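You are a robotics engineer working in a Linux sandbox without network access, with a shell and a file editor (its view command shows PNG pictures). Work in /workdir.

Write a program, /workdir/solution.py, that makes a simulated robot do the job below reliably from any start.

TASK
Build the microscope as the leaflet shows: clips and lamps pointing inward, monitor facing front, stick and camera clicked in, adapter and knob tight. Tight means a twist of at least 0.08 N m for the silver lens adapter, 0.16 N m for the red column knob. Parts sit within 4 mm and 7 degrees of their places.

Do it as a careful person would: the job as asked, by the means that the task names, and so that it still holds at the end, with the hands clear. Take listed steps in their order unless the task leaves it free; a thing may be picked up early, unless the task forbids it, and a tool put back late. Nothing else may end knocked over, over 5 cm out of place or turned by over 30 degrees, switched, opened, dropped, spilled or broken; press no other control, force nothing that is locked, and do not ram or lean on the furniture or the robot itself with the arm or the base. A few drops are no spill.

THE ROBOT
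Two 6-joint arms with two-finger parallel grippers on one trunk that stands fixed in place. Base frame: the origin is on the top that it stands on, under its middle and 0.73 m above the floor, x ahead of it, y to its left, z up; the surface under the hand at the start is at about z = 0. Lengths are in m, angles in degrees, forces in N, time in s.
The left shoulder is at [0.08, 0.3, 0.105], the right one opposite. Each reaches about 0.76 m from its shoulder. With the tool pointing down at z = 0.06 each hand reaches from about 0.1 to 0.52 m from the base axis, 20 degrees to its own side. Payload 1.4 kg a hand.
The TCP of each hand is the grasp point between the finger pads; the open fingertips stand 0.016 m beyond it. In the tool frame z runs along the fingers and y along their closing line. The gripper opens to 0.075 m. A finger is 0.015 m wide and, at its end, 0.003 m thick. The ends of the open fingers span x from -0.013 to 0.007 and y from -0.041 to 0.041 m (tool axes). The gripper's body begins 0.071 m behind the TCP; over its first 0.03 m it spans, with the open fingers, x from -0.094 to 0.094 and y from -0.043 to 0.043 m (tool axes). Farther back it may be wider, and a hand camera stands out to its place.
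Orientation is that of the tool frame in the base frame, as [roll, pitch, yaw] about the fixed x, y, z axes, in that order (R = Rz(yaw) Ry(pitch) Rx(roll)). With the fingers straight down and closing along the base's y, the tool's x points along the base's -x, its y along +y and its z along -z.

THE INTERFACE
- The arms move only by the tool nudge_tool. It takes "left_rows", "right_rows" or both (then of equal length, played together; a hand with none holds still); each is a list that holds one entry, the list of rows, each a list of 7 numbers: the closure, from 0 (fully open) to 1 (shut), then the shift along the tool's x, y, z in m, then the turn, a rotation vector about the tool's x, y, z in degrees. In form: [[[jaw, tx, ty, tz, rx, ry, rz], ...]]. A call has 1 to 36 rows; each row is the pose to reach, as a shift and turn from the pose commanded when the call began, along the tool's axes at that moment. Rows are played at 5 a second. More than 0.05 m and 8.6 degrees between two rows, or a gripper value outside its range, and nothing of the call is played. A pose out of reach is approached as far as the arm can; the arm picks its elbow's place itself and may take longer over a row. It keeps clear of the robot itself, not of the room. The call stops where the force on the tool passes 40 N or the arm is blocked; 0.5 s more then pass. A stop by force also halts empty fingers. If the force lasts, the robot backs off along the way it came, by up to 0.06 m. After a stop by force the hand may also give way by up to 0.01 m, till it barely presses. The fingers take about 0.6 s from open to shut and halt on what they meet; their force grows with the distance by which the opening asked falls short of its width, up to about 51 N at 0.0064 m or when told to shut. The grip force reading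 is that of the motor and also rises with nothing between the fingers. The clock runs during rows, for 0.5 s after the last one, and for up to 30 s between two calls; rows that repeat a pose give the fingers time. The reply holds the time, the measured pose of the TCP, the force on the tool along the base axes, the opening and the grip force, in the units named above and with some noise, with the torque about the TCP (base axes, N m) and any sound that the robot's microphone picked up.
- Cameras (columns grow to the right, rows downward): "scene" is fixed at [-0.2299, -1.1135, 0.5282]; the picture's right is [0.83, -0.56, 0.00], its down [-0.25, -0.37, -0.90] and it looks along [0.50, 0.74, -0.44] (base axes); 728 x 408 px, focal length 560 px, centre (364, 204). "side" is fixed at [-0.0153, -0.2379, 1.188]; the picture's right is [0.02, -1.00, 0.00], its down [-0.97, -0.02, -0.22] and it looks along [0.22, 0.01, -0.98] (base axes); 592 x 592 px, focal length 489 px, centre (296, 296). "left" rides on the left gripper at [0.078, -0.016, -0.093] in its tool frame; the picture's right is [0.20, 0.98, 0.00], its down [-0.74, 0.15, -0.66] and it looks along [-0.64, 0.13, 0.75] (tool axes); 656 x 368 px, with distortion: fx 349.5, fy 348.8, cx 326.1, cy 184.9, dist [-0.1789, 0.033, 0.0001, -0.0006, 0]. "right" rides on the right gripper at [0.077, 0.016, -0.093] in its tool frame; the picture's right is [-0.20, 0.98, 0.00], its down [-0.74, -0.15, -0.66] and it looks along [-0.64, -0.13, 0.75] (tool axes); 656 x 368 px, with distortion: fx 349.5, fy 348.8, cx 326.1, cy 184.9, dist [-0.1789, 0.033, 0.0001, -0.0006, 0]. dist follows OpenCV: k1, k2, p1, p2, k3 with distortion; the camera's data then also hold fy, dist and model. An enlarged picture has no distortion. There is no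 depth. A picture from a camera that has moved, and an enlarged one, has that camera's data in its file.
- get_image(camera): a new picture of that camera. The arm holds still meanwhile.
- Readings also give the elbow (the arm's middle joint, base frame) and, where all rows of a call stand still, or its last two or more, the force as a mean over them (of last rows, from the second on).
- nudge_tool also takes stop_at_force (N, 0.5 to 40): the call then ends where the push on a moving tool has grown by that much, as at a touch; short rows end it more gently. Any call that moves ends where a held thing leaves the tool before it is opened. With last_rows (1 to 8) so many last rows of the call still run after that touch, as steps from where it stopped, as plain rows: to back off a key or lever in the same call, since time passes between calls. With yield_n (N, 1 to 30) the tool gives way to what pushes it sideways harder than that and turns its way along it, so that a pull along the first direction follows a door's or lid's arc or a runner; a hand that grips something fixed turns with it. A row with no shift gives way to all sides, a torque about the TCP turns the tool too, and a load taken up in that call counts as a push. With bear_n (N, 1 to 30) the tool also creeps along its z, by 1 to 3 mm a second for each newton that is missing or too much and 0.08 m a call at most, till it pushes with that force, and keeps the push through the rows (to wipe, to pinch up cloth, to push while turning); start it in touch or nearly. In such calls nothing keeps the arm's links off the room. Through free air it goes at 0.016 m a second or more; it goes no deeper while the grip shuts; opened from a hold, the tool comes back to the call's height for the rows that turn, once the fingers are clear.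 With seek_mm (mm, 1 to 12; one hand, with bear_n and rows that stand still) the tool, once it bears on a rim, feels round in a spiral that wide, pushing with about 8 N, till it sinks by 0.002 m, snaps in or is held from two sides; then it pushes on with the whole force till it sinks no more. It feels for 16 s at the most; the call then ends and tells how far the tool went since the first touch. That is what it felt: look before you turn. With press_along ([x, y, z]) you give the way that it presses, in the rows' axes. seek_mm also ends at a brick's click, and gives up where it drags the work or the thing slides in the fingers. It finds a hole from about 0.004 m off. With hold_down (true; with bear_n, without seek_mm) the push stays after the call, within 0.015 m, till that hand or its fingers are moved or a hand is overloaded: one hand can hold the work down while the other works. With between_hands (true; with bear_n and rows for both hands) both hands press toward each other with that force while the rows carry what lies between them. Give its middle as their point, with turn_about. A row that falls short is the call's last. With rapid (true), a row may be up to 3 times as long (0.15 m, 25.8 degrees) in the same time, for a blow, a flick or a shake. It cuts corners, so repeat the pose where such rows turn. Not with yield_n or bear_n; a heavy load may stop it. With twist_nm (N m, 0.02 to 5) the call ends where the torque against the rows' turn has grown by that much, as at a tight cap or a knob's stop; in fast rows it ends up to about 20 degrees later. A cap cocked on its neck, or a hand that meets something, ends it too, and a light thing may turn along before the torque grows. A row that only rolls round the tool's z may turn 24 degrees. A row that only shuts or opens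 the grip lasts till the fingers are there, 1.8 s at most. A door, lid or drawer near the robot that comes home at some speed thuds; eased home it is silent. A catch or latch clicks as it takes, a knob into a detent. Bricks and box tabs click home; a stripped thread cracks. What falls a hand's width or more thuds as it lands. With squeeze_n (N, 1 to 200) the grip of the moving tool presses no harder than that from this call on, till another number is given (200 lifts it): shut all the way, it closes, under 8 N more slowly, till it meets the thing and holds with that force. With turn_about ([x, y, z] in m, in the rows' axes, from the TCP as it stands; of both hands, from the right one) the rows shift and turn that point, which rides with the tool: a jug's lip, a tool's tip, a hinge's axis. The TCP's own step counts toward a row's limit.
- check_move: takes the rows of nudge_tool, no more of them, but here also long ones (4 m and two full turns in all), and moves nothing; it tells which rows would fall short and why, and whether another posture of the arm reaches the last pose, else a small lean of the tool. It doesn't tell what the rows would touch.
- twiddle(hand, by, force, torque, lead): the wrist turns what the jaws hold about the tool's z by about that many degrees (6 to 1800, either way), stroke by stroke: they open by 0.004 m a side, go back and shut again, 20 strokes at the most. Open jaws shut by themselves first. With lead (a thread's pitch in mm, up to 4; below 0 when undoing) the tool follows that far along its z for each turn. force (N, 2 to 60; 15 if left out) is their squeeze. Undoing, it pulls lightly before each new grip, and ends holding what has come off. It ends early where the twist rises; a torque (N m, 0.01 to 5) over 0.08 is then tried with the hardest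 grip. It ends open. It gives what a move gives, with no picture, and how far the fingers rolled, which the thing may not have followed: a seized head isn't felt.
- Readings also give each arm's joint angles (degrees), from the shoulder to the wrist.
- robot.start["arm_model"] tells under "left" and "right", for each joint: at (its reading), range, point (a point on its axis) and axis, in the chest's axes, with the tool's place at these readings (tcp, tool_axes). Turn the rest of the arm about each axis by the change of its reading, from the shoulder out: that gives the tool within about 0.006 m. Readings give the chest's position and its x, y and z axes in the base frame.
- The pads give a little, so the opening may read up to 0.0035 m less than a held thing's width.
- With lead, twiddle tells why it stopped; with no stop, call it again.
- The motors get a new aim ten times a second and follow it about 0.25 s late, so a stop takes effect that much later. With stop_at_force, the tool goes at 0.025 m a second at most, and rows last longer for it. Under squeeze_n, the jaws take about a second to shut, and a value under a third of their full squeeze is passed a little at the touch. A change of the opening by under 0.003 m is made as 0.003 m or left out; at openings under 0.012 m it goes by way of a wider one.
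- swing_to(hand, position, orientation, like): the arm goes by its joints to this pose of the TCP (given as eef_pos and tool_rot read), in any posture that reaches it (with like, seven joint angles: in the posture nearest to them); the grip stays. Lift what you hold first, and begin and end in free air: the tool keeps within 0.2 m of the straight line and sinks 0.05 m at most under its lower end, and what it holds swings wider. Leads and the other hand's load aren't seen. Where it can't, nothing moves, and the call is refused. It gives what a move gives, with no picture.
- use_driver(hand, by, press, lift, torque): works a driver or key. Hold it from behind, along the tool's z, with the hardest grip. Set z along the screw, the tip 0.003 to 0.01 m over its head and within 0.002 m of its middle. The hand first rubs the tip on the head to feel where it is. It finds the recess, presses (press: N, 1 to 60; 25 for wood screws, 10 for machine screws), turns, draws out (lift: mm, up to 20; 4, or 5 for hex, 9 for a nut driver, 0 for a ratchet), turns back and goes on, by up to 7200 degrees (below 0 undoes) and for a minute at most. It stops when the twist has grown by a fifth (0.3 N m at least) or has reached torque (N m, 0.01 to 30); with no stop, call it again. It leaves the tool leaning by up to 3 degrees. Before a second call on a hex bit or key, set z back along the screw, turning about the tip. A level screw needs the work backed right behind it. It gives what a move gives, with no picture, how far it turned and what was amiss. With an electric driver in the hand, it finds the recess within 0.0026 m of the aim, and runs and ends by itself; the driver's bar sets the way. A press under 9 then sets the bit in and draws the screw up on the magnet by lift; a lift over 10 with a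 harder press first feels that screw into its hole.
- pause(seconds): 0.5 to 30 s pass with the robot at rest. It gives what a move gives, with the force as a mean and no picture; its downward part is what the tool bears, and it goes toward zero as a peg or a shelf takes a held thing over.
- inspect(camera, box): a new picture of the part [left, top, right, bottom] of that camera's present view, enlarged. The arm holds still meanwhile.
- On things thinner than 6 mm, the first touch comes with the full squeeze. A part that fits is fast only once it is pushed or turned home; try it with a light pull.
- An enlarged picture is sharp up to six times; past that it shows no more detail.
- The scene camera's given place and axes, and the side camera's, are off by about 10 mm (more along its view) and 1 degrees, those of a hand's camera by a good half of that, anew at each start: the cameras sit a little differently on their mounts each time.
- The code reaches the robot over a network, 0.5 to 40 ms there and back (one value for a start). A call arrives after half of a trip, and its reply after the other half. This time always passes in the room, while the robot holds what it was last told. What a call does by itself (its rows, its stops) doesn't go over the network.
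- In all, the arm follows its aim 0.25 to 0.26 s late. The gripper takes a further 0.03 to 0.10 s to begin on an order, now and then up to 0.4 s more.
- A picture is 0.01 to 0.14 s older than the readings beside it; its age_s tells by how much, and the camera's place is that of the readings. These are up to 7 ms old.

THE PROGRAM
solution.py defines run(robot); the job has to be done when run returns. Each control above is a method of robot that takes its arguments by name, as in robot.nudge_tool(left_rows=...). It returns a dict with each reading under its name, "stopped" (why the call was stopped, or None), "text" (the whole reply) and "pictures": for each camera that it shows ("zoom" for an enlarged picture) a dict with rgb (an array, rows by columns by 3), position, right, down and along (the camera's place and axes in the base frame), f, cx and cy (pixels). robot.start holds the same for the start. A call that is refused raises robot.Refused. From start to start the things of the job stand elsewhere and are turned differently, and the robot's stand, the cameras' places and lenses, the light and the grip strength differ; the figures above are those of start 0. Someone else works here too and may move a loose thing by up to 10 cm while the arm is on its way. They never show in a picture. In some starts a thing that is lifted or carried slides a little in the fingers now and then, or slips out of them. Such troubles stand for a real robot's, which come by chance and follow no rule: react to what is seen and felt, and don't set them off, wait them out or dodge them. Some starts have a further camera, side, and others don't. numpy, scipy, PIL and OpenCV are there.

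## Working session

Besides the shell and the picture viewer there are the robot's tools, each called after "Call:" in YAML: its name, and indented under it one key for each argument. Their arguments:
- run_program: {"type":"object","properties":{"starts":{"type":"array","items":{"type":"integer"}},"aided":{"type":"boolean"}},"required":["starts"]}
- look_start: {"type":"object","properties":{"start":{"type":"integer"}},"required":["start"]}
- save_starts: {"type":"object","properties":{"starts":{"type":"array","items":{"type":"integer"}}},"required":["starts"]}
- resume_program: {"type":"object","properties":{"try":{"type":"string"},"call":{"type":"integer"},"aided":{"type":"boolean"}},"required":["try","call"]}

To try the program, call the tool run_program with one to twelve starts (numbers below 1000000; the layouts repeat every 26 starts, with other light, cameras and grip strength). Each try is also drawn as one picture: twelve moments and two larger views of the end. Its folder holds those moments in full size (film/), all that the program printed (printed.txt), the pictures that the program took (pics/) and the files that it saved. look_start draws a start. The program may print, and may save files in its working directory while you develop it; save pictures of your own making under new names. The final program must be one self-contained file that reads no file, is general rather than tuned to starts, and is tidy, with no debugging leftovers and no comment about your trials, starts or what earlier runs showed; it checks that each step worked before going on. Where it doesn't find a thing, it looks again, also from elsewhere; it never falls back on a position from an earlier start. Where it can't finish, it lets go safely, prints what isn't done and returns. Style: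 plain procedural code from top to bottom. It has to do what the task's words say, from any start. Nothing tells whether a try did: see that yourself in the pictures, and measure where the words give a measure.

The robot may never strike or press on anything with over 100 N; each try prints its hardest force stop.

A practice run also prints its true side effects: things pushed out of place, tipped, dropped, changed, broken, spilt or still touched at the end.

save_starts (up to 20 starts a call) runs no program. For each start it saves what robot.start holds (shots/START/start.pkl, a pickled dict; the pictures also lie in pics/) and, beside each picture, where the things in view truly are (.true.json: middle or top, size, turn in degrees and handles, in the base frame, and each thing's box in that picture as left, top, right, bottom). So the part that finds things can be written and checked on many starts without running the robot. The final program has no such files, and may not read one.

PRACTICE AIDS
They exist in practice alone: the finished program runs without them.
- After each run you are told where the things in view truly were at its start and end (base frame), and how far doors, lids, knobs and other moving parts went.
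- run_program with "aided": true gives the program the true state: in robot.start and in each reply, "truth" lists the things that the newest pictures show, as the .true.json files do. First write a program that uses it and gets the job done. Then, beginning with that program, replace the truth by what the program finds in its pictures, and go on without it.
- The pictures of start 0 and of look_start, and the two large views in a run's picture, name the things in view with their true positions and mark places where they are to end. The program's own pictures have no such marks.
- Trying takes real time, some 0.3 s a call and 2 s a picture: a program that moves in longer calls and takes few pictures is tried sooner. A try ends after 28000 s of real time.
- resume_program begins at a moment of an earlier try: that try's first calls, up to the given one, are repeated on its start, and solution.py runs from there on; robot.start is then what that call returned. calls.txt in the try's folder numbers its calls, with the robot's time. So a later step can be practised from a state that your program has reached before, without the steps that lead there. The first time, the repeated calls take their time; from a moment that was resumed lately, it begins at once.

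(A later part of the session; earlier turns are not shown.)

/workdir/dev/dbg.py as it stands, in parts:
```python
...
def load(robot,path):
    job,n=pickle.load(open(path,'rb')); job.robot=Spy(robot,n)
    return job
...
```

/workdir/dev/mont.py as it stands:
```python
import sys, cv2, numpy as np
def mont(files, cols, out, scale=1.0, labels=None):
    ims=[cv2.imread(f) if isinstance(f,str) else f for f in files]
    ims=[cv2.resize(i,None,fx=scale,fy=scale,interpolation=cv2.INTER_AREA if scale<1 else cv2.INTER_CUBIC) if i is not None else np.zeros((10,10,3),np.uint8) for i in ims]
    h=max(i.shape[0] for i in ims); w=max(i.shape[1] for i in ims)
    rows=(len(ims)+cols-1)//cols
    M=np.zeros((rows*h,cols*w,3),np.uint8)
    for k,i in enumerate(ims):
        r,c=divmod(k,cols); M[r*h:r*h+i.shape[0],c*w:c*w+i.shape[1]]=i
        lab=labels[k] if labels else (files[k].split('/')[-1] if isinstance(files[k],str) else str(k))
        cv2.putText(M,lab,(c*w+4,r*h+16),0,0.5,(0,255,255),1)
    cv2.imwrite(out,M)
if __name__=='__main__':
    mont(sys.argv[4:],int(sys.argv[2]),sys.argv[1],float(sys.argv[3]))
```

```bash
cd /workdir; cat src/95_build.py; cat dev/dbg.py
```

```text
# ---------------------------------------------------------------------------------------------------
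# The build
# ---------------------------------------------------------------------------------------------------

def stand_at(arm, rest):
    """Puts the held part down on the table or, if it has a peg, back into its holder."""
    job, name = arm.job, arm.load.name
    make_room(arm)
    if kind_of(name) not in PEGS:
        return put_down(arm, rest)
    seat = inv(job.places["holder"]) @ rest
    insert(arm, step(kind_of(name), "holder", seat, -shape_of(name).corners[:, 2].min() / MM), seat)
    job.contents["holder"][name] = seat


def lay_down(arm):
    """Puts the held part down at the spot that the arm reaches best."""
    places, load = obstacles(arm), arm.load
    rests = np.array([rest for rests, free in resting_places(arm.job, load.name, places) for rest in rests[free]])
    costs = strain_on_table(arm, rests, Record(poses=load.grip[None], widths=np.array([load.width])), places)[:, 0]
    if np.isinf(costs.min()):
        raise Trouble(f"there is no place to put the {load.name} down")
    stand_at(arm, rests[costs.argmin()])


def carry_out(plan):
    if np.isinf(plan.cost):
        raise Trouble(f"no grasp leads the {plan.name} to its seat")
    if not plan.arm.load:
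        take(plan)
    if plan.move and plan.move.taker:
        hand_over(plan.arm, plan.move)
    elif plan.move:
        stand_at(plan.arm, plan.move.place)


def loads(job):
    return [arm.load.name for arm in job.arms.values() if arm.load]


def fetch(job, step):
    """Gets a part for a step into a hand that can put it in. Gives that arm."""
    for _ in range(5):
        plan = min((plan_moves(job, name, step) for name in loads(job) or waiting(job, step)), key=lambda plan: plan.cost)
        grip = plan.grip
        carry_out(plan)
        if not plan.move and np.array_equal(plan.arm.load.grip, grip):
            return plan.arm
    raise Trouble(f"no grasp leads the {step.kind} to its seat")


def install(job, step):
    """Does one step of the leaflet, after moving aside the parts that it would shut in."""
    for name, number in [] if loads(job) else list(shut_in(job)):
        plan = plan_moves(job, name, LEAFLET[number], places_after(job, number))
        if np.isfinite(plan.cost):
            carry_out(plan)
    arm = fetch(job, step)
    load, seats = arm.load, step.seat @ symmetries(step.kind)
    costs = strain_at_goal(arm, job.places[step.parent] @ seats, load.grip[None], np.array([load.width]), step, obstacles(arm))
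    insert(arm, step, seats[costs[:, 0].argmin()])
    job.done.append(load.name)


def free_hands(job):
    """After a trouble, notes what the hands have lost and draws the empty ones back."""
    for arm in job.arms.values():
        if arm.load and not holds(arm, arm.load.width):
            job.places[arm.load.name] = held_pose(arm)
            job.missing.append(arm.load.name)
            arm.load = None
        if not arm.load and room_at(arm, arm.joints) < 0.01:
            set_jaw(arm, max(arm.jaw, arm.opening + LOOSER))
            play(arm, straight_line(arm, backed(tool(arm), 0.04)))


def persist(job, step):
    """Tries a step until it is done, each time finding first whatever has gone missing."""
    for attempt in range(8):
        try:
            if attempt:
                free_hands(job)
            for arm in job.arms.values():
                if arm.load and (kind_of(arm.load.name) != step.kind or attempt % 3 == 2):
                    lay_down(arm)
            while job.missing:
                find_again(job, job.missing[0])
                del job.missing[0]
            return install(job, step)
        except (Trouble, job.robot.Refused) as trouble:
            print(f"Fitting the {step.kind}: {trouble}.")
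    raise Trouble(f"the {step.kind} could not be fitted")


def withdraw(job):
    """Puts down what the hands hold and takes them out of the way."""
    for arm in job.arms.values():
        try:
            free_hands(job)
            if arm.load:
                lay_down(arm)
            park(arm)
        except (Trouble, job.robot.Refused) as trouble:
            print(f"The {arm.hand} arm stays where it is: {trouble}.")


def run(robot):
    job = begin(robot)
    try:
        for arm in job.arms.values():
            rise(arm)
        for arm in job.arms.values():
            make_room(arm)
            find_mount(arm)
        find_base(job)
        survey(job)
        for step in LEAFLET:
            persist(job, step)
        print("The microscope is built.")
    except (Trouble, robot.Refused) as trouble:
        print(f"Stopped: {trouble}. Not fitted: {', '.join(step.kind for step in LEAFLET[len(job.done):])}.")
    withdraw(job)
"""dev helpers: logging hooks, drawing, state save/restore"""
import os; os.environ.setdefault('OPENBLAS_NUM_THREADS','1'); os.environ.setdefault('OMP_NUM_THREADS','1')
import sys,time,pickle,copy,traceback
sys.path.insert(0,'/workdir/dev')
import micro as m
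from micro import *
from mont import mont
np.set_printoptions(precision=3,suppress=True,linewidth=170)
cv2.setNumThreads(1)
def vec(T): return (to_vector(T)*[1000,1000,1000,1/DEG,1/DEG,1/DEG]).round(2)
def draw(pic,items,scale=1.0,text=''):
    im=np.clip(pic.soft[...,::-1],0,255).astype(np.uint8); g=np.log(0.5)/np.log(max(0.1,min(0.5,im.mean()/255))); im=(255*(im/255.)**g).astype(np.uint8)
    im=cv2.resize(im,None,fx=scale,fy=scale,interpolation=cv2.INTER_CUBIC)
    for S,T,others,col in items:
        P,n=visible_edges(pic,S,T,others)
        for x,y in (project(pic,apply(T,P))+0.5)*scale-0.5: cv2.circle(im,(int(x*8),int(y*8)),7,col,-1,cv2.LINE_AA,3)
    cv2.putText(im,text,(4,im.shape[0]-8),0,0.55,(255,0,255),2)
    return im
class Spy:
    def __init__(s,robot,n=0): s._r=robot; s.n=n; s.start=robot.start; s.Refused=robot.Refused; s.last=robot.start; s.truth=robot.start.get('truth'); s.spent=0; s.log=[]; s.zoom=None
    def __getattr__(s,k):
        f=getattr(s._r,k)
        def g(**kw):
            t=time.time(); r=f(**kw); s.spent+=time.time()-t; s.n+=1; s.last=r if k not in('inspect','get_image','check_move') else s.last
            if r.get('truth'): s.truth=r['truth']
            if 'zoom' in (r.get('pictures') or {}): s.zoom=r['pictures']['zoom']
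            s.log.append((s.n,k,kw,{a:b for a,b in r.items() if a not in('pictures','arm_model')}))
            extra=[l for l in r.get('text','').split('\n') if l and not l.startswith(('time_s','left_','right_','chest','left joints allow','right joints allow')) and k!='inspect']
            if (r.get('stopped') or extra) and k!='get_image': print(f'   [{s.n}]',str(r.get('stopped') or '').replace('; the commanded pose is now the measured one',''),*extra)
            return r
        return g
def save(job,name):
    r=job.robot; job.robot=None; pickle.dump((job,r.n),open(name+'.pkl','wb')); job.robot=r; print(f'[{r.n}] saved {name}')
def load(robot,path):
    job,n=pickle.load(open(path,'rb')); job.robot=Spy(robot,n)
    return job
def slim(pic):
    p=Record(**{k:v for k,v in vars(pic).items() if k not in('soft','arm','fingers')}); p.hand=pic.arm.hand; p.opening=pic.arm.opening; p.contents=copy.deepcopy(pic.arm.job.contents); return p
PICS=[]; T0=time.time(); OUT=sys.stdout
def tolog(): sys.stdout=open('log.txt','w',buffering=1)
def say(*a): print(*a); print(*a,file=OUT)
def revive(run,state='surveyed'):
    job,n=pickle.load(open(f'/workdir/runs/{run}/{state}.pkl','rb')); P={p.n:p for p in pickle.load(open(f'/workdir/runs/{run}/pics.pkl','rb'))}
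    def get(n):
        import glob
        p=Record(**vars(P[n])); p.arm=job.arms[p.hand]; p.fingers=finger_shape(round(p.opening,1))
        p.soft=cv2.GaussianBlur(cv2.imread(glob.glob(f'/workdir/runs/{run}/pics/*{n:03d}_zoom.png')[0])[...,::-1].astype(np.float32),(0,0),0.7)
        job.places=dict(p.places); job.contents=p.contents; p.arm.load=p.load; p.arm.mount=p.mount
        return p
    return job,P,get

def hook(pictures=True):
    os.makedirs('fits',exist_ok=True)
    fit0,photo0,measure0=m.fit,m.photograph,m.measure
    def photo(arm,points):
        pic=photo0(arm,points); pic.n=arm.job.robot.n; pic.truth=arm.job.robot.truth; pic.load=copy.copy(arm.load); pic.places=dict(arm.job.places); pic.mount=arm.mount; PICS.append(slim(pic)); return pic
    def meas(pic,name,guess,cover):
        T,score,info=measure0(pic,name,guess,cover); d=vec(inv(guess)@T)
        if not getattr(m,'QUIET',False):
            print(f'   [{pic.n}] {pic.arm.hand[0]} {name} {score:.2f} d={d.round(1)}',versus(pic.truth,name,T))
            if pictures:
                o=occluders(pic,name,T); cv2.imwrite(f'fits/{pic.n:04d}_{name.replace(" ","_")}.jpg',draw(pic,[(shape_of(name),inv(pic.pose)@T,o,(0,255,255))],1,f'{pic.n} {name} {score:.2f}'))
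        return T,score,info
    m.photograph,m.measure=photo,meas
def finish(job):
    pickle.dump(PICS,open('pics.pkl','wb')); pickle.dump(job.robot.log,open('log.pkl','wb'))
    say('real s',round(time.time()-T0),'in calls',round(job.robot.spent),'cpu',round(time.process_time()),'MB',__import__('resource').getrusage(0).ru_maxrss//1024)
TRUE={'plate':('blue stage plate',0,(0,0,-5)),'clip':('stage clip',0,(-11.4,0,-7)),'long sleeve':('long column sleeve',0,(0,0,-39)),'short sleeve':('short column sleeve',0,(0,0,-23)),
 'focus arm':('focus arm',90,(49.7,0,-14)),'bracket':('grey monitor bracket',0,(-64.5,0,-11)),'lamp':('spot lamp',0,(-10.5,0,-33)),'stick':('red memory stick',90,(0,0,-13)),
 'lens':('zoom lens',0,(0,0,-46)),'adapter':('silver lens adapter',0,(0,0,-12)),'camera':('blue camera',0,(0,0,-21)),'knob':('red column knob',0,(0,0,-9)),'monitor':('small monitor',90,(0,0,-40))}
def true_pose(truth,name,near):
    k=kind_of(name)
    if k not in TRUE or not truth: return None
    n,dy,off=TRUE[k]; c=[pose(t['centre'],(t['yaw']+dy)*DEG*UP)@at(*off) for t in truth if t['name']==n]
    return min(c,key=lambda T:np.linalg.norm(T[:3,3]-near[:3,3]),default=None)
def versus(truth,name,T):
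    W=true_pose(truth,name,T)
    if W is None: return ''
    k=kind_of(name); sym=PARTS[k].turn; d=vec(pose(T[:3,3]-W[:3,3])@pose(turn=to_vector(T@inv(W))[3:]))
    yaw=(np.degrees(np.arctan2(T[1,0],T[0,0])-np.arctan2(W[1,0],W[0,0]))+sym/2)%sym-sym/2 if sym else 0
    return f'err={d[:3].round(1)} tilt={np.degrees(T[:2,2]).round(1)} yaw={yaw:.1f}'
def all_truth(P):
    out={}
    for p in P:
        for t in p.truth or []: out[(t['name'],round(t['centre'][0],2),round(t['centre'][1],2))]=t
    return list(out.values())
def state(arm,tag=''):
    r=arm.job.robot.last; h=arm.hand
    print(f'   [{arm.job.robot.n}] {tag} {h[0]} tool',vec(tool(arm))[:3],'q',(arm.joints/DEG).round(0),'F',r[h+'_contact_force'],'M',r[h+'_wrist_torque'],'open',round(arm.opening,1),'t',r['time_s'])
def snap(job,tag,cam='scene',box=None):
    r=job.robot.inspect(camera=cam,box=box)['pictures']['zoom'] if box else job.robot.get_image(camera=cam)['pictures'][cam]
    cv2.imwrite(f'fits/{job.robot.n:04d}_{tag}.jpg',np.asarray(r['rgb'])[...,::-1])
def trace(*names):
    for n in names:
        def wrap(f,n=n):
            def g(*a,**k):
                t=time.time(); r=f(*a,**k); arm=next((x for x in a if hasattr(x,'hand')),None)
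                if arm: state(arm,n)
                return r
            return g
        setattr(m,n,wrap(getattr(m,n)))
def words(p):
    tilt=lambda g:np.degrees(np.arctan2(g[2,0],-g[2,2]))
    return f'{p.cost:.2f} {p.arm.hand[0]}{-tilt(p.grip):+.0f}'+(f'~{p.twist}' if p.twist else '')+('' if not p.move else f'>{p.move.taker.hand[0]}{-tilt(p.move.grip):+.0f}' if p.move.taker else '_')
def rel(arm,goal): return vec(pose(-goal[:3,3])@tool(arm)@arm.load.pose@inv(pose(turn=to_vector(goal)[3:]))).round(1)
def trace_in():
    def after(name,f):
        f0=getattr(m,name)
        def g(*a,**k): r=f0(*a,**k); f(r,*a,**k); return r
        setattr(m,name,g)
    def before(name,f):
        f0=getattr(m,name)
        def g(*a,**k): f(*a,**k); return f0(*a,**k)
        setattr(m,name,g)
    N=lambda arm:f'   [{arm.job.robot.n}]'; F=lambda arm:arm.job.robot.last[arm.hand+'_contact_force']
    after('wipe',lambda r,arm,goal,*a:print(N(arm),'wiped',rel(arm,goal),F(arm),'q',(arm.joints/DEG).round(0)))
    after('move_to_height',lambda r,arm,goal,h:print(N(arm),f'to {h/MM:.1f}',rel(arm,goal),F(arm)))
    after('engage',lambda r,arm,step,goal,l:print(N(arm),'engage',r,rel(arm,raised(goal,step.depth))))
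    after('slide_home',lambda r,arm,step,goal:print(N(arm),'slide_home',r,rel(arm,goal)))
    after('screw',lambda r,arm,step,goal:print(N(arm),'screw',r,rel(arm,goal)))
    after('stroke_range',lambda r,arm,j:print(N(arm),'stroke',r))
    after('click_in',lambda r,arm,s:print(N(arm),'click_in',r))
    after('press',lambda r,arm,f:f>6 and state(arm,f'press {f}'))
    after('twist_of',lambda r,reply,arm,axis:print(N(arm),f'twist {r:.3f}',rel(arm,axis),reply[arm.hand+'_contact_force']))
    after('close_on',lambda r,arm,*a:state(arm,'close_on'))
    after('see_load',lambda r,arm:print(N(arm),'load',r,vec(pose(-PAD)@arm.load.pose@arm.load.grip@pose(PAD)).round(1)))
    after('gap_to_seat',lambda r,arm,name,step,seat:print(N(arm),'GAP',name,r and round(r,2),versus(arm.job.robot.truth,name,arm.job.places[name])))
    after('see_on_parent',lambda r,arm,name,parent,*d:print(N(arm),'on parent',name,None if r is None else vec(inv(inv(arm.job.places[parent])@arm.job.places[name])@r).round(1)))
    after('clear_view',lambda r,arm,names:print(N(arm),'clear_view',arm.hand,names,round(r[1],2)))
    before('carry_out',lambda p:print(N(p.arm),'PLAN',p.name,words(p)))
    before('insert',lambda arm,step,seat:save(arm.job,f'held{len(arm.job.done)}'))
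    before('find_again',lambda job,name:setattr(m,'QUIET',True))
    def found(r,job,name): m.QUIET=False; say(f'[{job.robot.n}] found again',name,vec(job.places[name]).round(0),versus(job.robot.truth,name,job.places[name]))
    after('find_again',found)
    def begun(job,step):
        m.QUIET=False; print('=====',step.kind,job.robot.last['time_s'],round(time.time()-T0)); save(job,f'before{len(job.done)}'); pickle.dump(PICS,open('pics.pkl','wb'))
    before('persist',begun)
    before('survey',lambda job:(say('base',vec(job.places['base'])),setattr(m,'QUIET',True)))
    def surveyed(r,job):
        truth=all_truth(PICS)
        for n,T in job.places.items(): print(n,vec(T),versus(truth,n,T))
        save(job,'surveyed')
    after('survey',surveyed)
    after('begin',lambda job,robot:JOB.append(job))
    def told(text):
        job=JOB[-1]; say(f'[{job.robot.n}] >>',text)
        e=sys.exc_info()[1]
        if e:
            print(''.join(traceback.format_tb(e.__traceback__)[-5:])); m.QUIET=False
            for a in job.arms.values(): state(a,a.load.name if a.load else '-')
            save(job,f'trouble{job.robot.n}')
            if job.robot.truth is not None and len(job.done)<15:
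                snap(job,'trouble'); print(brief(job.robot.truth,LEAFLET[len(job.done)].kind.split()[-1]))
    m.print=told
JOB=[]
def brief(truth,*names): return ' | '.join(f"{t['name'].split()[-1]} {np.array(t['centre'])*1000} yaw {t['yaw']} tilt {t['tilt']}" for n in names for t in truth if n in t['name'])
def full(robot,path=None):
    """whole job, or the rest of it from a saved state"""
    hook(); tolog(); trace_in()
    try:
        if path:
            job=load(robot,path); JOB.append(job)
            try:
                for st in LEAFLET[len(job.done):]: m.persist(job,st)
                m.print('built')
            except (Trouble,robot.Refused) as t: m.print(f'stopped {t}')
            m.withdraw(job)
        else: m.run(Spy(robot))
    except Exception: say(traceback.format_exc()[-1500:])
    finish(JOB[-1])
def level_views(job,name,z,count=2,near=0.13,far=0.22,lo=62,hi=88):
    arm=job.arms['right']; target=job.places[name][:3,3]*(1,1,0)+z*MM*UP; set_jaw(arm,75); last=None
    around,slant,roll,distance,up,aside=job.rng.uniform((0,lo*DEG,0,near,8*DEG,-0.3),(2*np.pi,hi*DEG,2*np.pi,far,16*DEG,0.3),(40000,6)).T
    cam=(pose(target,np.outer(around,UP))@pose(turn=np.outer(slant,(0,1,0)))@pose(np.outer(distance,UP),np.outer(roll,UP))@FINGERS_DOWN@pose(turn=np.c_[-up,aside,0*up]))
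    q=joints_for(arm,cam@inv(arm.mount)); q=q[joint_room(arm,q)>4*DEG]; q=q[swing_is_safe(q)][:2500]; q=q[room_at(arm,q)>0.012]
    if len(q)==0: return say('no view',name)
    eye=camera_pose(arm,q)[:,:3,3]; way=(eye-target)/np.linalg.norm(eye-target,axis=1)[:,None]; merit=-way[:,2]
    for i in range(len(q)):
        line=np.linspace(eye[i],target,25)
        for o,T in job.places.items():
            if o not in(name,'holder','stand','monitor' if name=='stand' else '') and distances(apply(inv(T),line),shape_of(o).solids).min()<0.015: merit[i]-=1
    for k in range(count):
        b=merit.argmax(); travel(arm,q[b]); pic=m.photograph(arm,apply(job.places[name],1.15*shape_of(name).corners)); PICS[-1].what=name; merit-=np.maximum(0,1-np.linalg.norm(way-way[b],axis=1))
def tru(job,*names):
    job.robot.get_image(camera='scene')
    return ' | '.join(f"{t['name'].split()[-1]} {np.array(t['centre'])*1000} yaw {t['yaw']} tilt {t['tilt']}" for n in names for t in job.robot.truth if n in t['name'])
```

```bash
cd /workdir; cat runs/030_start5/log.txt | cut -c1-220 | head -90; cat dev/jolts.py; cat dev/track.py; cat dev/series.py; cat dev/calls.py; cat dev/show.sh
```

```text
plain [1.3, -1.0, 2.6] [4.49 0.5  0.39] [-26.   0.   1.   0.   0.   0.   0.] [0. 0. 0. 0. 0. 0. 0.] 
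side [0.7, -0.1, -0.3] [17.48  6.29 -3.47] [0. 0. 0. 0. 0. 0. 0.] [0. 0. 0. 0. 0. 0. 0.] 
down [-0.3, -1.2, 3.8] [3.04 0.28 1.96] [-30.   4.   4.   1.   0.  -1.   4.] [ 0. -4. -4.  2.  0. -1.  2.] 
up [-1.8, -0.4, 0.5] [-0.6  -1.16  0.25] [-12.   2.   2.   1.  -1.  -1.  -8.] [-9.  0.  0.  1.  0. -1.  1.] 
dither [-1.1, -0.1, 0.3] [ 0.05  0.13 -0.02] [0. 0. 0. 0. 0. 0. 0.] [0. 0. 0. 0. 0. 0. 0.] 
plain [-0.8, -0.6, 0.8] [-0.14  0.53  0.03] [-15.   0.   0.   1.   0.   1.  -2.] [0. 0. 0. 0. 0. 0. 0.] 
side [3.2, 0.0, 1.1] [15.64  2.8  -2.98] [0. 0. 0. 0. 0. 0. 0.] [0. 0. 0. 0. 0. 0. 0.] 
down [1.0, 0.3, 6.0] [5.97 0.5  4.05] [-1.  2.  2.  1.  1. -2.  3.] [318.   2.   1.   0.  -1.   0.   1.] 
up [-0.9, -0.8, -0.7] [-0.08 -0.13 -0.08] [-347.   -1.   -1.    1.    0.    0.    0.] [0. 0. 0. 0. 0. 0. 0.] 
dither [0.0, 0.6, 1.7] [0.03 0.   0.1 ] [0. 0. 0. 0. 0. 0. 0.] [0. 0. 0. 0. 0. 0. 0.] 
plain [-0.3, -1.1, 0.5] [ 0.15 -0.61 -0.03] [0. 0. 0. 0. 0. 0. 0.] [0. 0. 0. 0. 0. 0. 0.] 
side [-5.6, -1.1, -0.5] [-15.26  -6.94   2.72] [0. 0. 0. 0. 0. 0. 0.] [0. 0. 0. 0. 0. 0. 0.] 
down [0.3, -1.3, 6.3] [6.9  1.22 4.52] [0. 0. 1. 0. 0. 0. 0.] [0. 0. 0. 0. 0. 0. 0.] 
up [0.0, 0.0, -1.1] [-1.56 -1.   -0.08] [0. 0. 0. 0. 0. 0. 0.] [0. 0. 0. 0. 0. 0. 0.] 
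dither [0.1, -0.2, 0.0] [-0.   -0.04  0.32] [0. 0. 0. 0. 0. 0. 0.] [0. 0. 0. 0. 0. 0. 0.] 
plain [-0.2, 0.5, 1.1] [ 0.37  0.14 -0.11] [0. 0. 1. 0. 0. 0. 0.] [0. 0. 0. 0. 0. 0. 0.] 
side [-0.1, 1.3, 3.0] [ 1.27 -5.6   0.4 ] [0. 0. 0. 0. 0. 0. 0.] [0. 0. 0. 0. 0. 0. 0.] 
down [-1.0, 0.5, 4.5] [2.38 0.18 4.84] [0. 1. 1. 0. 0. 0. 0.] [0. 0. 0. 0. 0. 0. 0.] 
up [3.2, -1.0, -0.1] [ 0.05  0.26 -0.22] [0. 0. 0. 0. 0. 0. 0.] [0. 0. 0. 0. 0. 0. 0.] 
dither [-1.3, 1.0, 0.5] [ 0.02  0.15 -0.02] [0. 0. 1. 0. 0. 0. 0.] [0. 0. 0. 0. 0. 0. 0.] 
plain [0.6, 0.1, 0.7] [0.2  0.61 0.06] [0. 0. 1. 0. 0. 0. 0.] [0. 0. 0. 0. 0. 0. 0.] 
side [-3.6, -2.0, 2.6] [-14.98  -1.83   2.98] [0. 0. 0. 0. 0. 0. 0.] [0. 0. 0. 0. 0. 0. 0.] 
down [0.9, -0.5, 6.5] [3.76 0.62 5.69] [0. 1. 1. 0. 0. 0. 0.] [0. 0. 0. 0. 0. 0. 0.] 
up [-1.8, -1.6, -0.7] [-1.    0.27  0.21] [0. 0. 0. 0. 0. 0. 0.] [0. 0. 0. 0. 0. 0. 0.] 
dither [1.0, -0.5, 1.1] [ 0.04 -0.09 -0.01] [0. 0. 0. 0. 0. 0. 0.] [0. 0. 0. 0. 0. 0. 0.] 
plain [0.6, 0.4, 2.1] [-0.23  0.34  0.06] [-360.    0.    0.    0.    0.    0.    0.] [0. 0. 0. 0. 0. 0. 0.] 
side [0.2, -4.3, 1.2] [-0.97  5.63  0.65] [0. 0. 0. 0. 0. 0. 0.] [0. 0. 0. 0. 0. 0. 0.] 
down [-2.5, 0.3, 4.1] [4.43 1.82 4.38] [0. 0. 1. 0. 0. 0. 0.] [0. 0. 0. 0. 0. 0. 0.] 
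up [0.6, -1.4, 1.3] [-0.86 -0.25  0.14] [0. 0. 0. 0. 0. 0. 0.] [0. 0. 0. 0. 0. 0. 0.] 
dither [1.1, 0.8, 2.3] [ 0.16 -0.03  0.06] [0. 0. 0. 0. 0. 0. 0.] [0. 0. 0. 0. 0. 0. 0.] 
plain [-1.5, -0.4, -1.2] [ 0.04 -0.09 -0.01] [1. 0. 0. 0. 0. 0. 0.] [0. 0. 0. 0. 0. 0. 0.] 
side [-3.9, 0.4, 1.3] [-12.31  -6.99   2.75] [0. 0. 0. 0. 0. 0. 0.] [0. 0. 0. 0. 0. 0. 0.] 
down [-0.9, 0.0, 5.1] [4.43 0.14 7.16] [0. 0. 1. 0. 0. 0. 0.] [0. 0. 0. 0. 0. 0. 0.] 
up [-1.4, 0.6, 0.5] [-1.23 -0.85  0.15] [0. 0. 0. 0. 0. 0. 0.] [0. 0. 0. 0. 0. 0. 0.] 
dither [-0.6, -0.3, 1.0] [ 0.07 -0.13  0.4 ] [0. 0. 0. 0. 0. 0. 0.] [0. 0. 0. 0. 0. 0. 0.] 
plain [-1.9, 0.6, -0.1] [-0.    0.22  0.11] [0. 0. 0. 0. 0. 0. 0.] [0. 0. 0. 0. 0. 0. 0.] 
side [4.2, 0.2, 1.2] [18.07  3.24 -2.88] [0. 0. 0. 0. 0. 0. 0.] [0. 0. 0. 0. 0. 0. 0.] 
down [2.2, -1.0, 7.1] [5.72 1.51 6.07] [-1.  0.  1.  0.  0.  0.  0.] [0. 0. 0. 0. 0. 0. 0.] 
up [-0.1, -0.7, -0.2] [ 0.04  0.18 -0.34] [0. 0. 0. 0. 0. 0. 0.] [0. 0. 0. 0. 0. 0. 0.] 
dither [-0.7, -0.4, 1.6] [ 0. -0.  0.] [-13.   2.   2.   1.   0.   0.   0.] [10.  0.  0.  0.  0. -2.  3.] 
plain [3.4, -0.9, 2.6] [-0.12  0.28  0.03] [58.  5.  4.  1.  0. -1. -2.] [-344.   -4.   -3.    1.    0.    0.    1.] 
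   [771]  heard: pop
side [-0.3, -2.7, 2.1] [-4.52  5.63  1.13] [350.   0.   1.   0.   0.   0.   1.] [0. 0. 0. 0. 0. 0. 0.] pop
down [1.6, 1.2, 6.2] [5.43 1.63 3.38] [0. 1. 1. 0. 0. 0. 0.] [0. 0. 0. 0. 0. 0. 0.] 
up [-3.7, 1.0, -2.6] [0.01 0.36 0.1 ] [ 0.  0. -1.  0.  0.  0.  0.] [0. 0. 0. 0. 0. 0. 0.] 
dither [-2.0, -0.3, 0.7] [ 0.01  0.22 -0.01] [0. 0. 0. 0. 0. 0. 0.] [0. 0. 0. 0. 0. 0. 0.] 
plain [-1.9, -0.2, 0.4] [ 0.02 -0.36  0.  ] [0. 0. 0. 0. 0. 0. 0.] [0. 0. 0. 0. 0. 0. 0.] 
side [3.9, 1.0, 1.1] [20.72  3.98 -4.8 ] [0. 0. 0. 0. 0. 0. 0.] [0. 0. 0. 0. 0. 0. 0.] 
down [-1.2, -0.2, 5.0] [4.67 2.25 5.46] [0. 1. 1. 0. 0. 0. 0.] [0. 0. 0. 0. 0. 0. 0.] 
up [-0.5, 0.1, 0.7] [-0.08 -0.13 -0.08] [0. 0. 0. 0. 0. 0. 0.] [0. 0. 0. 0. 0. 0. 0.] 
dither [0.3, 0.2, 2.5] [ 0.  0. -0.] [0. 0. 0. 0. 0. 0. 0.] [0. 0. 0. 0. 0. 0. 0.] 
plain -26,0 -15,0 0,0 0,0 0,0 0,0 1,0 0,0 58,16 0,0
side 0,0 0,0 0,0 0,0 0,0 0,0 0,0 0,0 -10,0pop 0,0
down -30,0 -1,-42 0,0 0,0 0,0 0,0 0,0 -1,0 0,0 0,0
up -12,-9 13,0 0,0 0,0 0,0 0,0 0,0 0,0 0,0 0,0
dither 0,0 0,0 0,0 0,0 0,0 0,0 0,0 -13,10 0,0 0,0
"""changes of lens yaw / z at jaw openings and the following call"""
import pickle,sys,numpy as np
for run in sys.argv[1:]:
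    L=[x for x in pickle.load(open(f'/workdir/runs/{run}/log.pkl','rb')) if x[1]=='nudge_tool']; print('##',run)
    def T(r,k): return next((t for t in r.get('truth') or [] if k in t['name']),None)
    for i in range(1,len(L)-1):
        n,k,kw,r=L[i]; h='left' if 'left_rows' in kw else 'right'; p=L[i-1][3]; q=L[i+1][3]
        if 9<(r[h+'_opening']-p[h+'_opening'])*1000<13 and 32<p[h+'_opening']*1000<43 and all(T(x,'zoom') and T(x,'adapter') for x in (p,r,q)) and T(p,'adapter')['centre'][2]>0.15 and np.linalg.norm(np.array(r[h+'_eef_pos'])[:2]-T(p,'zoom')['centre'][:2])<0.03:
            d=lambda a,b,k:round((T(b,k)['yaw']-T(a,k)['yaw']+180)%360-180)
            print(n,'op',round(p[h+'_opening']*1000),'grip',p[h+'_gripper_force'],'lens dyaw',d(p,r,'zoom'),d(r,q,'zoom'),'ad dyaw',d(p,r,'adapter'),'ad z',[round(T(x,'adapter')['centre'][2]*1000) for x in (p,r,q)],'tilt',T(p,'zoom')['tilt'],'hand moved',((np.array(r[h+'_eef_pos'])-p[h+'_eef_pos'])*1000).round(1),(np.array(r[h+'_tool_rot'])-p[h+'_tool_rot']).round(1),'tcp-ad',((np.array(p[h+'_eef_pos'])-T(p,'adapter')['centre'])*1000).round(0))
"""track.py run [name]: changes of true poses between pictures"""
import pickle,sys,numpy as np
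run=sys.argv[1]; key=sys.argv[2]; L=pickle.load(open(f'/workdir/runs/{run}/log.pkl','rb')); known=[]
lo,hi=(int(sys.argv[3]),int(sys.argv[4])) if len(sys.argv)>4 else (0,1e9)
for n,k,kw,r in L:
    for t in r.get('truth') or []:
        if key in t['name']:
            c=np.array(t['centre'])*1000
            same=[o for o in known if o[0]==t['name'] and np.linalg.norm(o[1]-c)<1.6 and abs((o[2]-t['yaw']+180)%360-180)<1.6]
            if not same:
                known.append((t['name'],c,t['yaw']))
                if lo<=n<=hi: print(n,t['name'],c.round(0),'yaw',t['yaw'],'tilt',t['tilt'])
"""series.py run lo hi step keys...: compact truth series"""
import pickle,sys,numpy as np
run=sys.argv[1]; lo,hi=int(sys.argv[2]),int(sys.argv[3]); L=pickle.load(open(f'/workdir/runs/{run}/log.pkl','rb')); last=None
for n,k,kw,r in L:
    if lo<=n<=hi and k=='nudge_tool':
        h='left' if 'left_rows' in kw else 'right'
        s=' | '.join(f"{t['name'].split()[-1][:4]} {' '.join(str(int(round(v*1000))) for v in t['centre'])} y{t['yaw']:.0f} t{t['tilt']}" for key in sys.argv[4:] for t in r.get('truth') or [] if key in t['name'])
        if s!=last or r.get('heard'): print(n,f"op{r[h+'_opening']*1000:.0f}",r[h+'_contact_force'],r.get('heard') or '',s)
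        last=s
"""calls.py run lo hi keys...: raw calls with truth"""
import pickle,sys,numpy as np
run=sys.argv[1]; lo,hi=int(sys.argv[2]),int(sys.argv[3]); L=pickle.load(open(f'/workdir/runs/{run}/log.pkl','rb'))
for n,k,kw,r in L:
    if lo<=n<=hi:
        h='left' if 'left_rows' in kw or kw.get('camera')=='left' else 'right'
        if k=='nudge_tool':
            rows=np.array(kw[h+'_rows'][0]); print(n,h[0],len(rows),'rows last',(rows[-1]*[1,1000,1000,1000,1,1,1]).round(1),'pos',(np.array(r[h+'_eef_pos'])*1000).round(1),r[h+'_tool_rot'],'F',r[h+'_contact_force'],'op',r[h+'_opening'],r.get('stopped') or '',r.get('heard') or '','t',r['time_s'])
        else: print(n,k)
        s=' | '.join(f"{t['name'].split()[-1]} {(np.array(t['centre'])*1000).round(1)} y{t['yaw']:.0f} t{t['tilt']}" for key in sys.argv[4:] for t in r.get('truth') or [] if key in t['name'])
        if s: print('      ',s)
#!/bin/bash
awk -v a=$2 -v b=$3 'match($0,/\[[0-9]+\]/){n=substr($0,RSTART+1,RLENGTH-2)+0} n>=a&&n<=b' /workdir/runs/$1/log.txt | sed 's/^ *//' | tr -s ' ' | cut -c1-170
```

```bash
cd /workdir; python3 dev/jolts.py 028_start1 028_start20 028_start4 028_start5 2>&1 | cut -c1-200; du -sh runs; df -h /workdir | tail -1; free -m; nproc
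```

```text
## 028_start1
959 op 34 grip 49.5 lens dyaw 0 0 ad dyaw 0 ad z [166, 166, 166] tilt 1 hand moved [0.1 0.1 0. ] [ 0.   0.  -0.1] tcp-ad [-0.  5.  8.]
967 op 34 grip 50.6 lens dyaw -24 10 ad dyaw -27 ad z [166, 167, 166] tilt 1 hand moved [-0.7  0.1  0.2] [0.3 0.1 0.2] tcp-ad [-1.  3.  8.]
975 op 34 grip 51.0 lens dyaw 4 1 ad dyaw 2 ad z [166, 166, 166] tilt 2 hand moved [-0.1  0.3  0. ] [ 0.  -0.1  0. ] tcp-ad [-1.  3.  7.]
983 op 34 grip 50.8 lens dyaw 32 -34 ad dyaw 34 ad z [166, 168, 165] tilt 2 hand moved [ 1.1  0.1 -0.2] [-0.3  0.1 -0.2] tcp-ad [-1.  4.  7.]
991 op 35 grip 51.3 lens dyaw 0 0 ad dyaw 0 ad z [165, 165, 165] tilt 2 hand moved [0.  0.  0.1] [0. 0. 0.] tcp-ad [-0.  5.  7.]
999 op 34 grip 51.4 lens dyaw 5 0 ad dyaw 6 ad z [165, 165, 165] tilt 3 hand moved [0.6 0.3 0. ] [-0.2  0.   0. ] tcp-ad [-0.  4.  8.]
1016 op 34 grip 51.3 lens dyaw 0 0 ad dyaw 0 ad z [165, 165, 165] tilt 2 hand moved [ 0.3  1.5 -0.4] [-0.1 -0.5  0. ] tcp-ad [-1.  2.  6.]
1037 op 34 grip 51.0 lens dyaw 1 1 ad dyaw 0 ad z [164, 164, 164] tilt 2 hand moved [-0.7  1.2 -1.1] [ 0.5 -0.4  0.3] tcp-ad [-1.  3.  8.]
1056 op 35 grip 50.5 lens dyaw 1 0 ad dyaw 1 ad z [164, 164, 164] tilt 2 hand moved [-2.3 -0.3  0. ] [0.8 0.2 0.3] tcp-ad [-2.  2.  7.]
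1091 op 41 grip 50.7 lens dyaw 0 0 ad dyaw 0 ad z [164, 164, 164] tilt 2 hand moved [0.  0.1 0. ] [-0.1  0.   0. ] tcp-ad [-6. -0. 25.]
## 028_start20
466 op 35 grip 51.3 lens dyaw 0 0 ad dyaw 0 ad z [166, 166, 166] tilt 1 hand moved [0. 0. 0.] [0. 0. 0.] tcp-ad [-8.  8.  9.]
474 op 35 grip 51.2 lens dyaw -11 0 ad dyaw -11 ad z [166, 166, 166] tilt 2 hand moved [0.  0.3 0. ] [0. 0. 0.] tcp-ad [-8.  8.  8.]
482 op 34 grip 50.8 lens dyaw -11 0 ad dyaw -9 ad z [166, 166, 166] tilt 3 hand moved [ 0.6  0.3 -0.8] [ 0.1  0.  -0.1] tcp-ad [-8.  9.  8.]
490 op 35 grip 50.5 lens dyaw 0 0 ad dyaw 0 ad z [165, 165, 165] tilt 2 hand moved [0. 0. 0.] [0. 0. 0.] tcp-ad [-8.  9.  7.]
498 op 34 grip 51.4 lens dyaw 2 0 ad dyaw 2 ad z [165, 165, 165] tilt 2 hand moved [0.4 0.1 0.1] [-0.1  0.   0. ] tcp-ad [-8.  8.  8.]
513 op 35 grip 51.5 lens dyaw -1 0 ad dyaw 1 ad z [164, 165, 165] tilt 2 hand moved [ 1.   0.  -1.2] [0.1 0.  0. ] tcp-ad [-8.  8.  8.]
536 op 34 grip 50.6 lens dyaw 3 0 ad dyaw 2 ad z [164, 164, 164] tilt 2 hand moved [-0.1 -0.8  0.1] [0.2 0.1 0. ] tcp-ad [-9.  8.  8.]
559 op 34 grip 50.8 lens dyaw 0 0 ad dyaw 0 ad z [164, 164, 164] tilt 2 hand moved [ 0.  -0.2 -0.5] [0. 0. 0.] tcp-ad [-8.  8.  7.]
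567 op 34 grip 51.4 lens dyaw -2 0 ad dyaw -2 ad z [163, 164, 164] tilt 2 hand moved [ 1.2  0.7 -1.4] [ 0.3 -0.1  0.1] tcp-ad [-3.  5.  9.]
594 op 41 grip 51.5 lens dyaw 0 0 ad dyaw 1 ad z [164, 164, 164] tilt 2 hand moved [-0.3  0.3  0. ] [0.1 0.  0.1] tcp-ad [-5.  4. 30.]
## 028_start4
474 op 34 grip 55.4 lens dyaw 0 0 ad dyaw 0 ad z [166, 166, 166] tilt 2 hand moved [-1.2  0.4  0. ] [ 0.2 -0.1  0. ] tcp-ad [ 5. -3. 11.]
482 op 35 grip 56.0 lens dyaw -2 1 ad dyaw 3 ad z [166, 166, 166] tilt 3 hand moved [-1.1  0.2 -0.4] [ 0.3 -0.2  0.1] tcp-ad [ 5. -6. 14.]
490 op 34 grip 56.2 lens dyaw 18 26 ad dyaw 16 ad z [166, 167, 166] tilt 2 hand moved [-1.3  1.  -0.5] [ 0.3 -0.2  0.1] tcp-ad [ 3. -1. 12.]
498 op 35 grip 56.0 lens dyaw 9 0 ad dyaw 6 ad z [166, 165, 165] tilt 2 hand moved [-0.7  0.3 -0.3] [ 0.2 -0.1  0.1] tcp-ad [ 4.  0. 12.]
506 op 34 grip 56.4 lens dyaw 0 0 ad dyaw 0 ad z [165, 165, 165] tilt 3 hand moved [-0.2  0.3  0. ] [0. 0. 0.] tcp-ad [ 3. -1. 13.]
514 op 35 grip 55.9 lens dyaw 13 1 ad dyaw 11 ad z [165, 165, 165] tilt 2 hand moved [-0.4  0.  -0.1] [0.1 0.  0.4] tcp-ad [ 3.  0. 12.]
526 op 34 grip 56.4 lens dyaw 0 0 ad dyaw 0 ad z [164, 165, 165] tilt 2 hand moved [-1.   0.6 -1.1] [ 0.6 -0.2  0.3] tcp-ad [ 4. -2. 12.]
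546 op 34 grip 56.3 lens dyaw 0 0 ad dyaw 0 ad z [164, 164, 164] tilt 2 hand moved [-0.9  0.2 -1. ] [ 0.6 -0.2  0.2] tcp-ad [ 3.  0. 12.]
566 op 34 grip 55.9 lens dyaw 0 0 ad dyaw 0 ad z [164, 164, 164] tilt 2 hand moved [-2.9  0.4 -0.4] [ 0.7 -0.3  0.4] tcp-ad [ 4. -2. 12.]
584 op 34 grip 56.3 lens dyaw -2 1 ad dyaw -1 ad z [164, 164, 164] tilt 2 hand moved [-1.9  0.5 -0.7] [ 0.4 -0.4  0.1] tcp-ad [ 3. -1. 12.]
658 op 41 grip 55.8 lens dyaw 0 0 ad dyaw 0 ad z [164, 164, 164] tilt 2 hand moved [-0.5  0.2 -2.8] [ 0.1 -1.1  0.1] tcp-ad [-3. -2. 32.]
## 028_start5
412 op 34 grip 51.2 lens dyaw 0 0 ad dyaw 0 ad z [166, 166, 166] tilt 2 hand moved [-0.1  0.1 -0.1] [0. 0. 0.] tcp-ad [-2.  3.  6.]
420 op 35 grip 51.9 lens dyaw 0 0 ad dyaw 0 ad z [166, 166, 166] tilt 2 hand moved [0.2 0.2 0. ] [-0.1  0.  -0.3] tcp-ad [-2.  3.  4.]
428 op 34 grip 52.5 lens dyaw 0 0 ad dyaw 0 ad z [166, 166, 166] tilt 2 hand moved [ 0.4  0.1 -0.6] [ 0.2 -0.1 -0.1] tcp-ad [-2.  3.  5.]
436 op 34 grip 51.6 lens dyaw 1 0 ad dyaw -1 ad z [165, 166, 166] tilt 2 hand moved [0.6 0.1 0.3] [-0.2  0.  -0.1] tcp-ad [-2.  3.  5.]
444 op 35 grip 52.2 lens dyaw -2 0 ad dyaw -3 ad z [165, 165, 165] tilt 2 hand moved [ 0.1 -0.1  0. ] [-0.1 -0.1 -0.1] tcp-ad [-2.  2.  5.]
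452 op 35 grip 52.1 lens dyaw 2 0 ad dyaw 7 ad z [165, 165, 165] tilt 3 hand moved [1.8 0.5 0.4] [-0.4  0.2 -0.2] tcp-ad [-1.  2.  5.]
464 op 35 grip 51.8 lens dyaw 2 0 ad dyaw 6 ad z [164, 165, 165] tilt 2 hand moved [0.5 0.5 0. ] [-0.2  0.  -0.3] tcp-ad [-3.  3.  5.]
484 op 34 grip 51.9 lens dyaw 0 0 ad dyaw -1 ad z [164, 164, 164] tilt 3 hand moved [-1.4 -1.2  0.2] [0.5 0.2 0.2] tcp-ad [-2.  3.  3.]
504 op 35 grip 52.2 lens dyaw 0 0 ad dyaw 2 ad z [164, 164, 164] tilt 2 hand moved [-0.8  0.5 -1.3] [ 0.2 -0.3 -0.1] tcp-ad [-1.  2.  4.]
515 op 34 grip 51.9 lens dyaw 0 0 ad dyaw 0 ad z [163, 164, 164] tilt 2 hand moved [-1.2 -0.2 -1.2] [ 0.  -0.2  0. ] tcp-ad [-4. -1.  6.]
547 op 41 grip 52.2 lens dyaw 7 13 ad dyaw 8 ad z [164, 168, 164] tilt 2 hand moved [ 0.5 -1.3 -0.5] [ 0.  -0.2  0. ] tcp-ad [-3. -1. 27.]
2.8G	runs
/dev/vda        252G  4.3G   77G   6% /
               total        used        free      shared  buff/cache   available
Mem:            3984         344        3681          13         165        3640
Swap:              0           0           0
2
```

```bash
cd /workdir; cat > dev/clips.py <<'E'
"""clip yaw relative to plate over time"""
import pickle,sys,numpy as np,re
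for run in sys.argv[1:]:
    L=pickle.load(open(f'/workdir/runs/{run}/log.pkl','rb')); print('##',run); 
    steps=[(int(n),k) for k,n in re.findall(r'===== (\D+) \S+ \d+\n\[(\d+)\]',open(f'/workdir/runs/{run}/log.txt').read())]
    last={}; out=[]; py=None
    for n,k,kw,r in L:
        tr=r.get('truth') or []
        P=[t for t in tr if 'plate' in t['name'] and t['centre'][2]>0.02 and t['centre'][2]<0.028]
        while steps and steps[0][0]<=n: out.append('\n'+steps.pop(0)[1]+':')
        if not P: continue
        p=P[0]
        if py is None or abs(py[2]-p['yaw'])>0.8 or np.hypot(py[0]-p['centre'][0],py[1]-p['centre'][1])>0.0015: py=(*p['centre'][:2],p['yaw']); out.append(f"{n}:P({py[0]*1000:.0f},{py[1]*1000:.0f},{py[2]:.0f})")
        for t in tr:
            if 'clip' in t['name'] and 0.034<t['centre'][2]<0.04 and np.hypot(*(np.array(t['centre'][:2])-p['centre'][:2]))<0.05:
                side='L' if t['centre'][1]>p['centre'][1] else 'R'; y=(t['yaw']-p['yaw']+90)%180-90
                if abs(last.get(side,99)-y)>0.9: last[side]=y; out.append(f'{n}:{side}{y:+.0f}')
    print(*out)
E
python3 dev/clips.py 028_start1 028_start20 028_start4 028_start5
```

```text
## 028_start1

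plate: 142:P(240,180,-91) 
clip: 171:L+0 
clip: 203:R+0 208:P(240,180,-90) 208:L-1 208:R-1 209:R+22 
stick: 
lamp: 
lamp: 
long sleeve: 
focus arm: 
lens: 
adapter: 968:L-2 983:L-1 984:L-2 984:R+23 
camera: 
short sleeve: 
bracket: 
knob: 
monitor:
## 028_start20

plate: 160:P(290,-70,-91) 
clip: 190:L+0 
clip: 213:R+1 214:R+0 
stick: 
lamp: 
lamp: 
long sleeve: 
focus arm: 
lens: 
adapter: 461:P(290,-70,-90) 461:L-2 474:L-1 484:R-1 500:R+0 
camera: 
short sleeve: 
bracket: 
knob: 
monitor:
## 028_start4

plate: 136:P(240,-320,89) 
clip: 159:L-1 163:L+0 
clip: 187:R+3 
stick: 
lamp: 
lamp: 
long sleeve: 
focus arm: 
lens: 
adapter: 476:P(240,-321,90) 476:L-1 476:R+2 482:L-2 490:L-3 490:R+4 498:L-4 498:R+5 500:R+4 514:L-3 514:R+5 516:R+6 584:R+7 
camera: 
short sleeve: 
bracket: 765:L-4 767:R+6 
knob: 
monitor:
## 028_start5

plate: 136:P(290,-270,-91) 
clip: 161:L-1 164:P(290,-270,-90) 164:L-2 
clip: 188:R-3 
stick: 
lamp: 
lamp: 
long sleeve: 
focus arm: 
lens: 
adapter: 446:R-2 454:L-3 454:R-3 466:L-4 466:R-2 
camera: 547:P(293,-269,-90) 547:L-9 547:R+1 548:L-11 
short sleeve: 
bracket:
```

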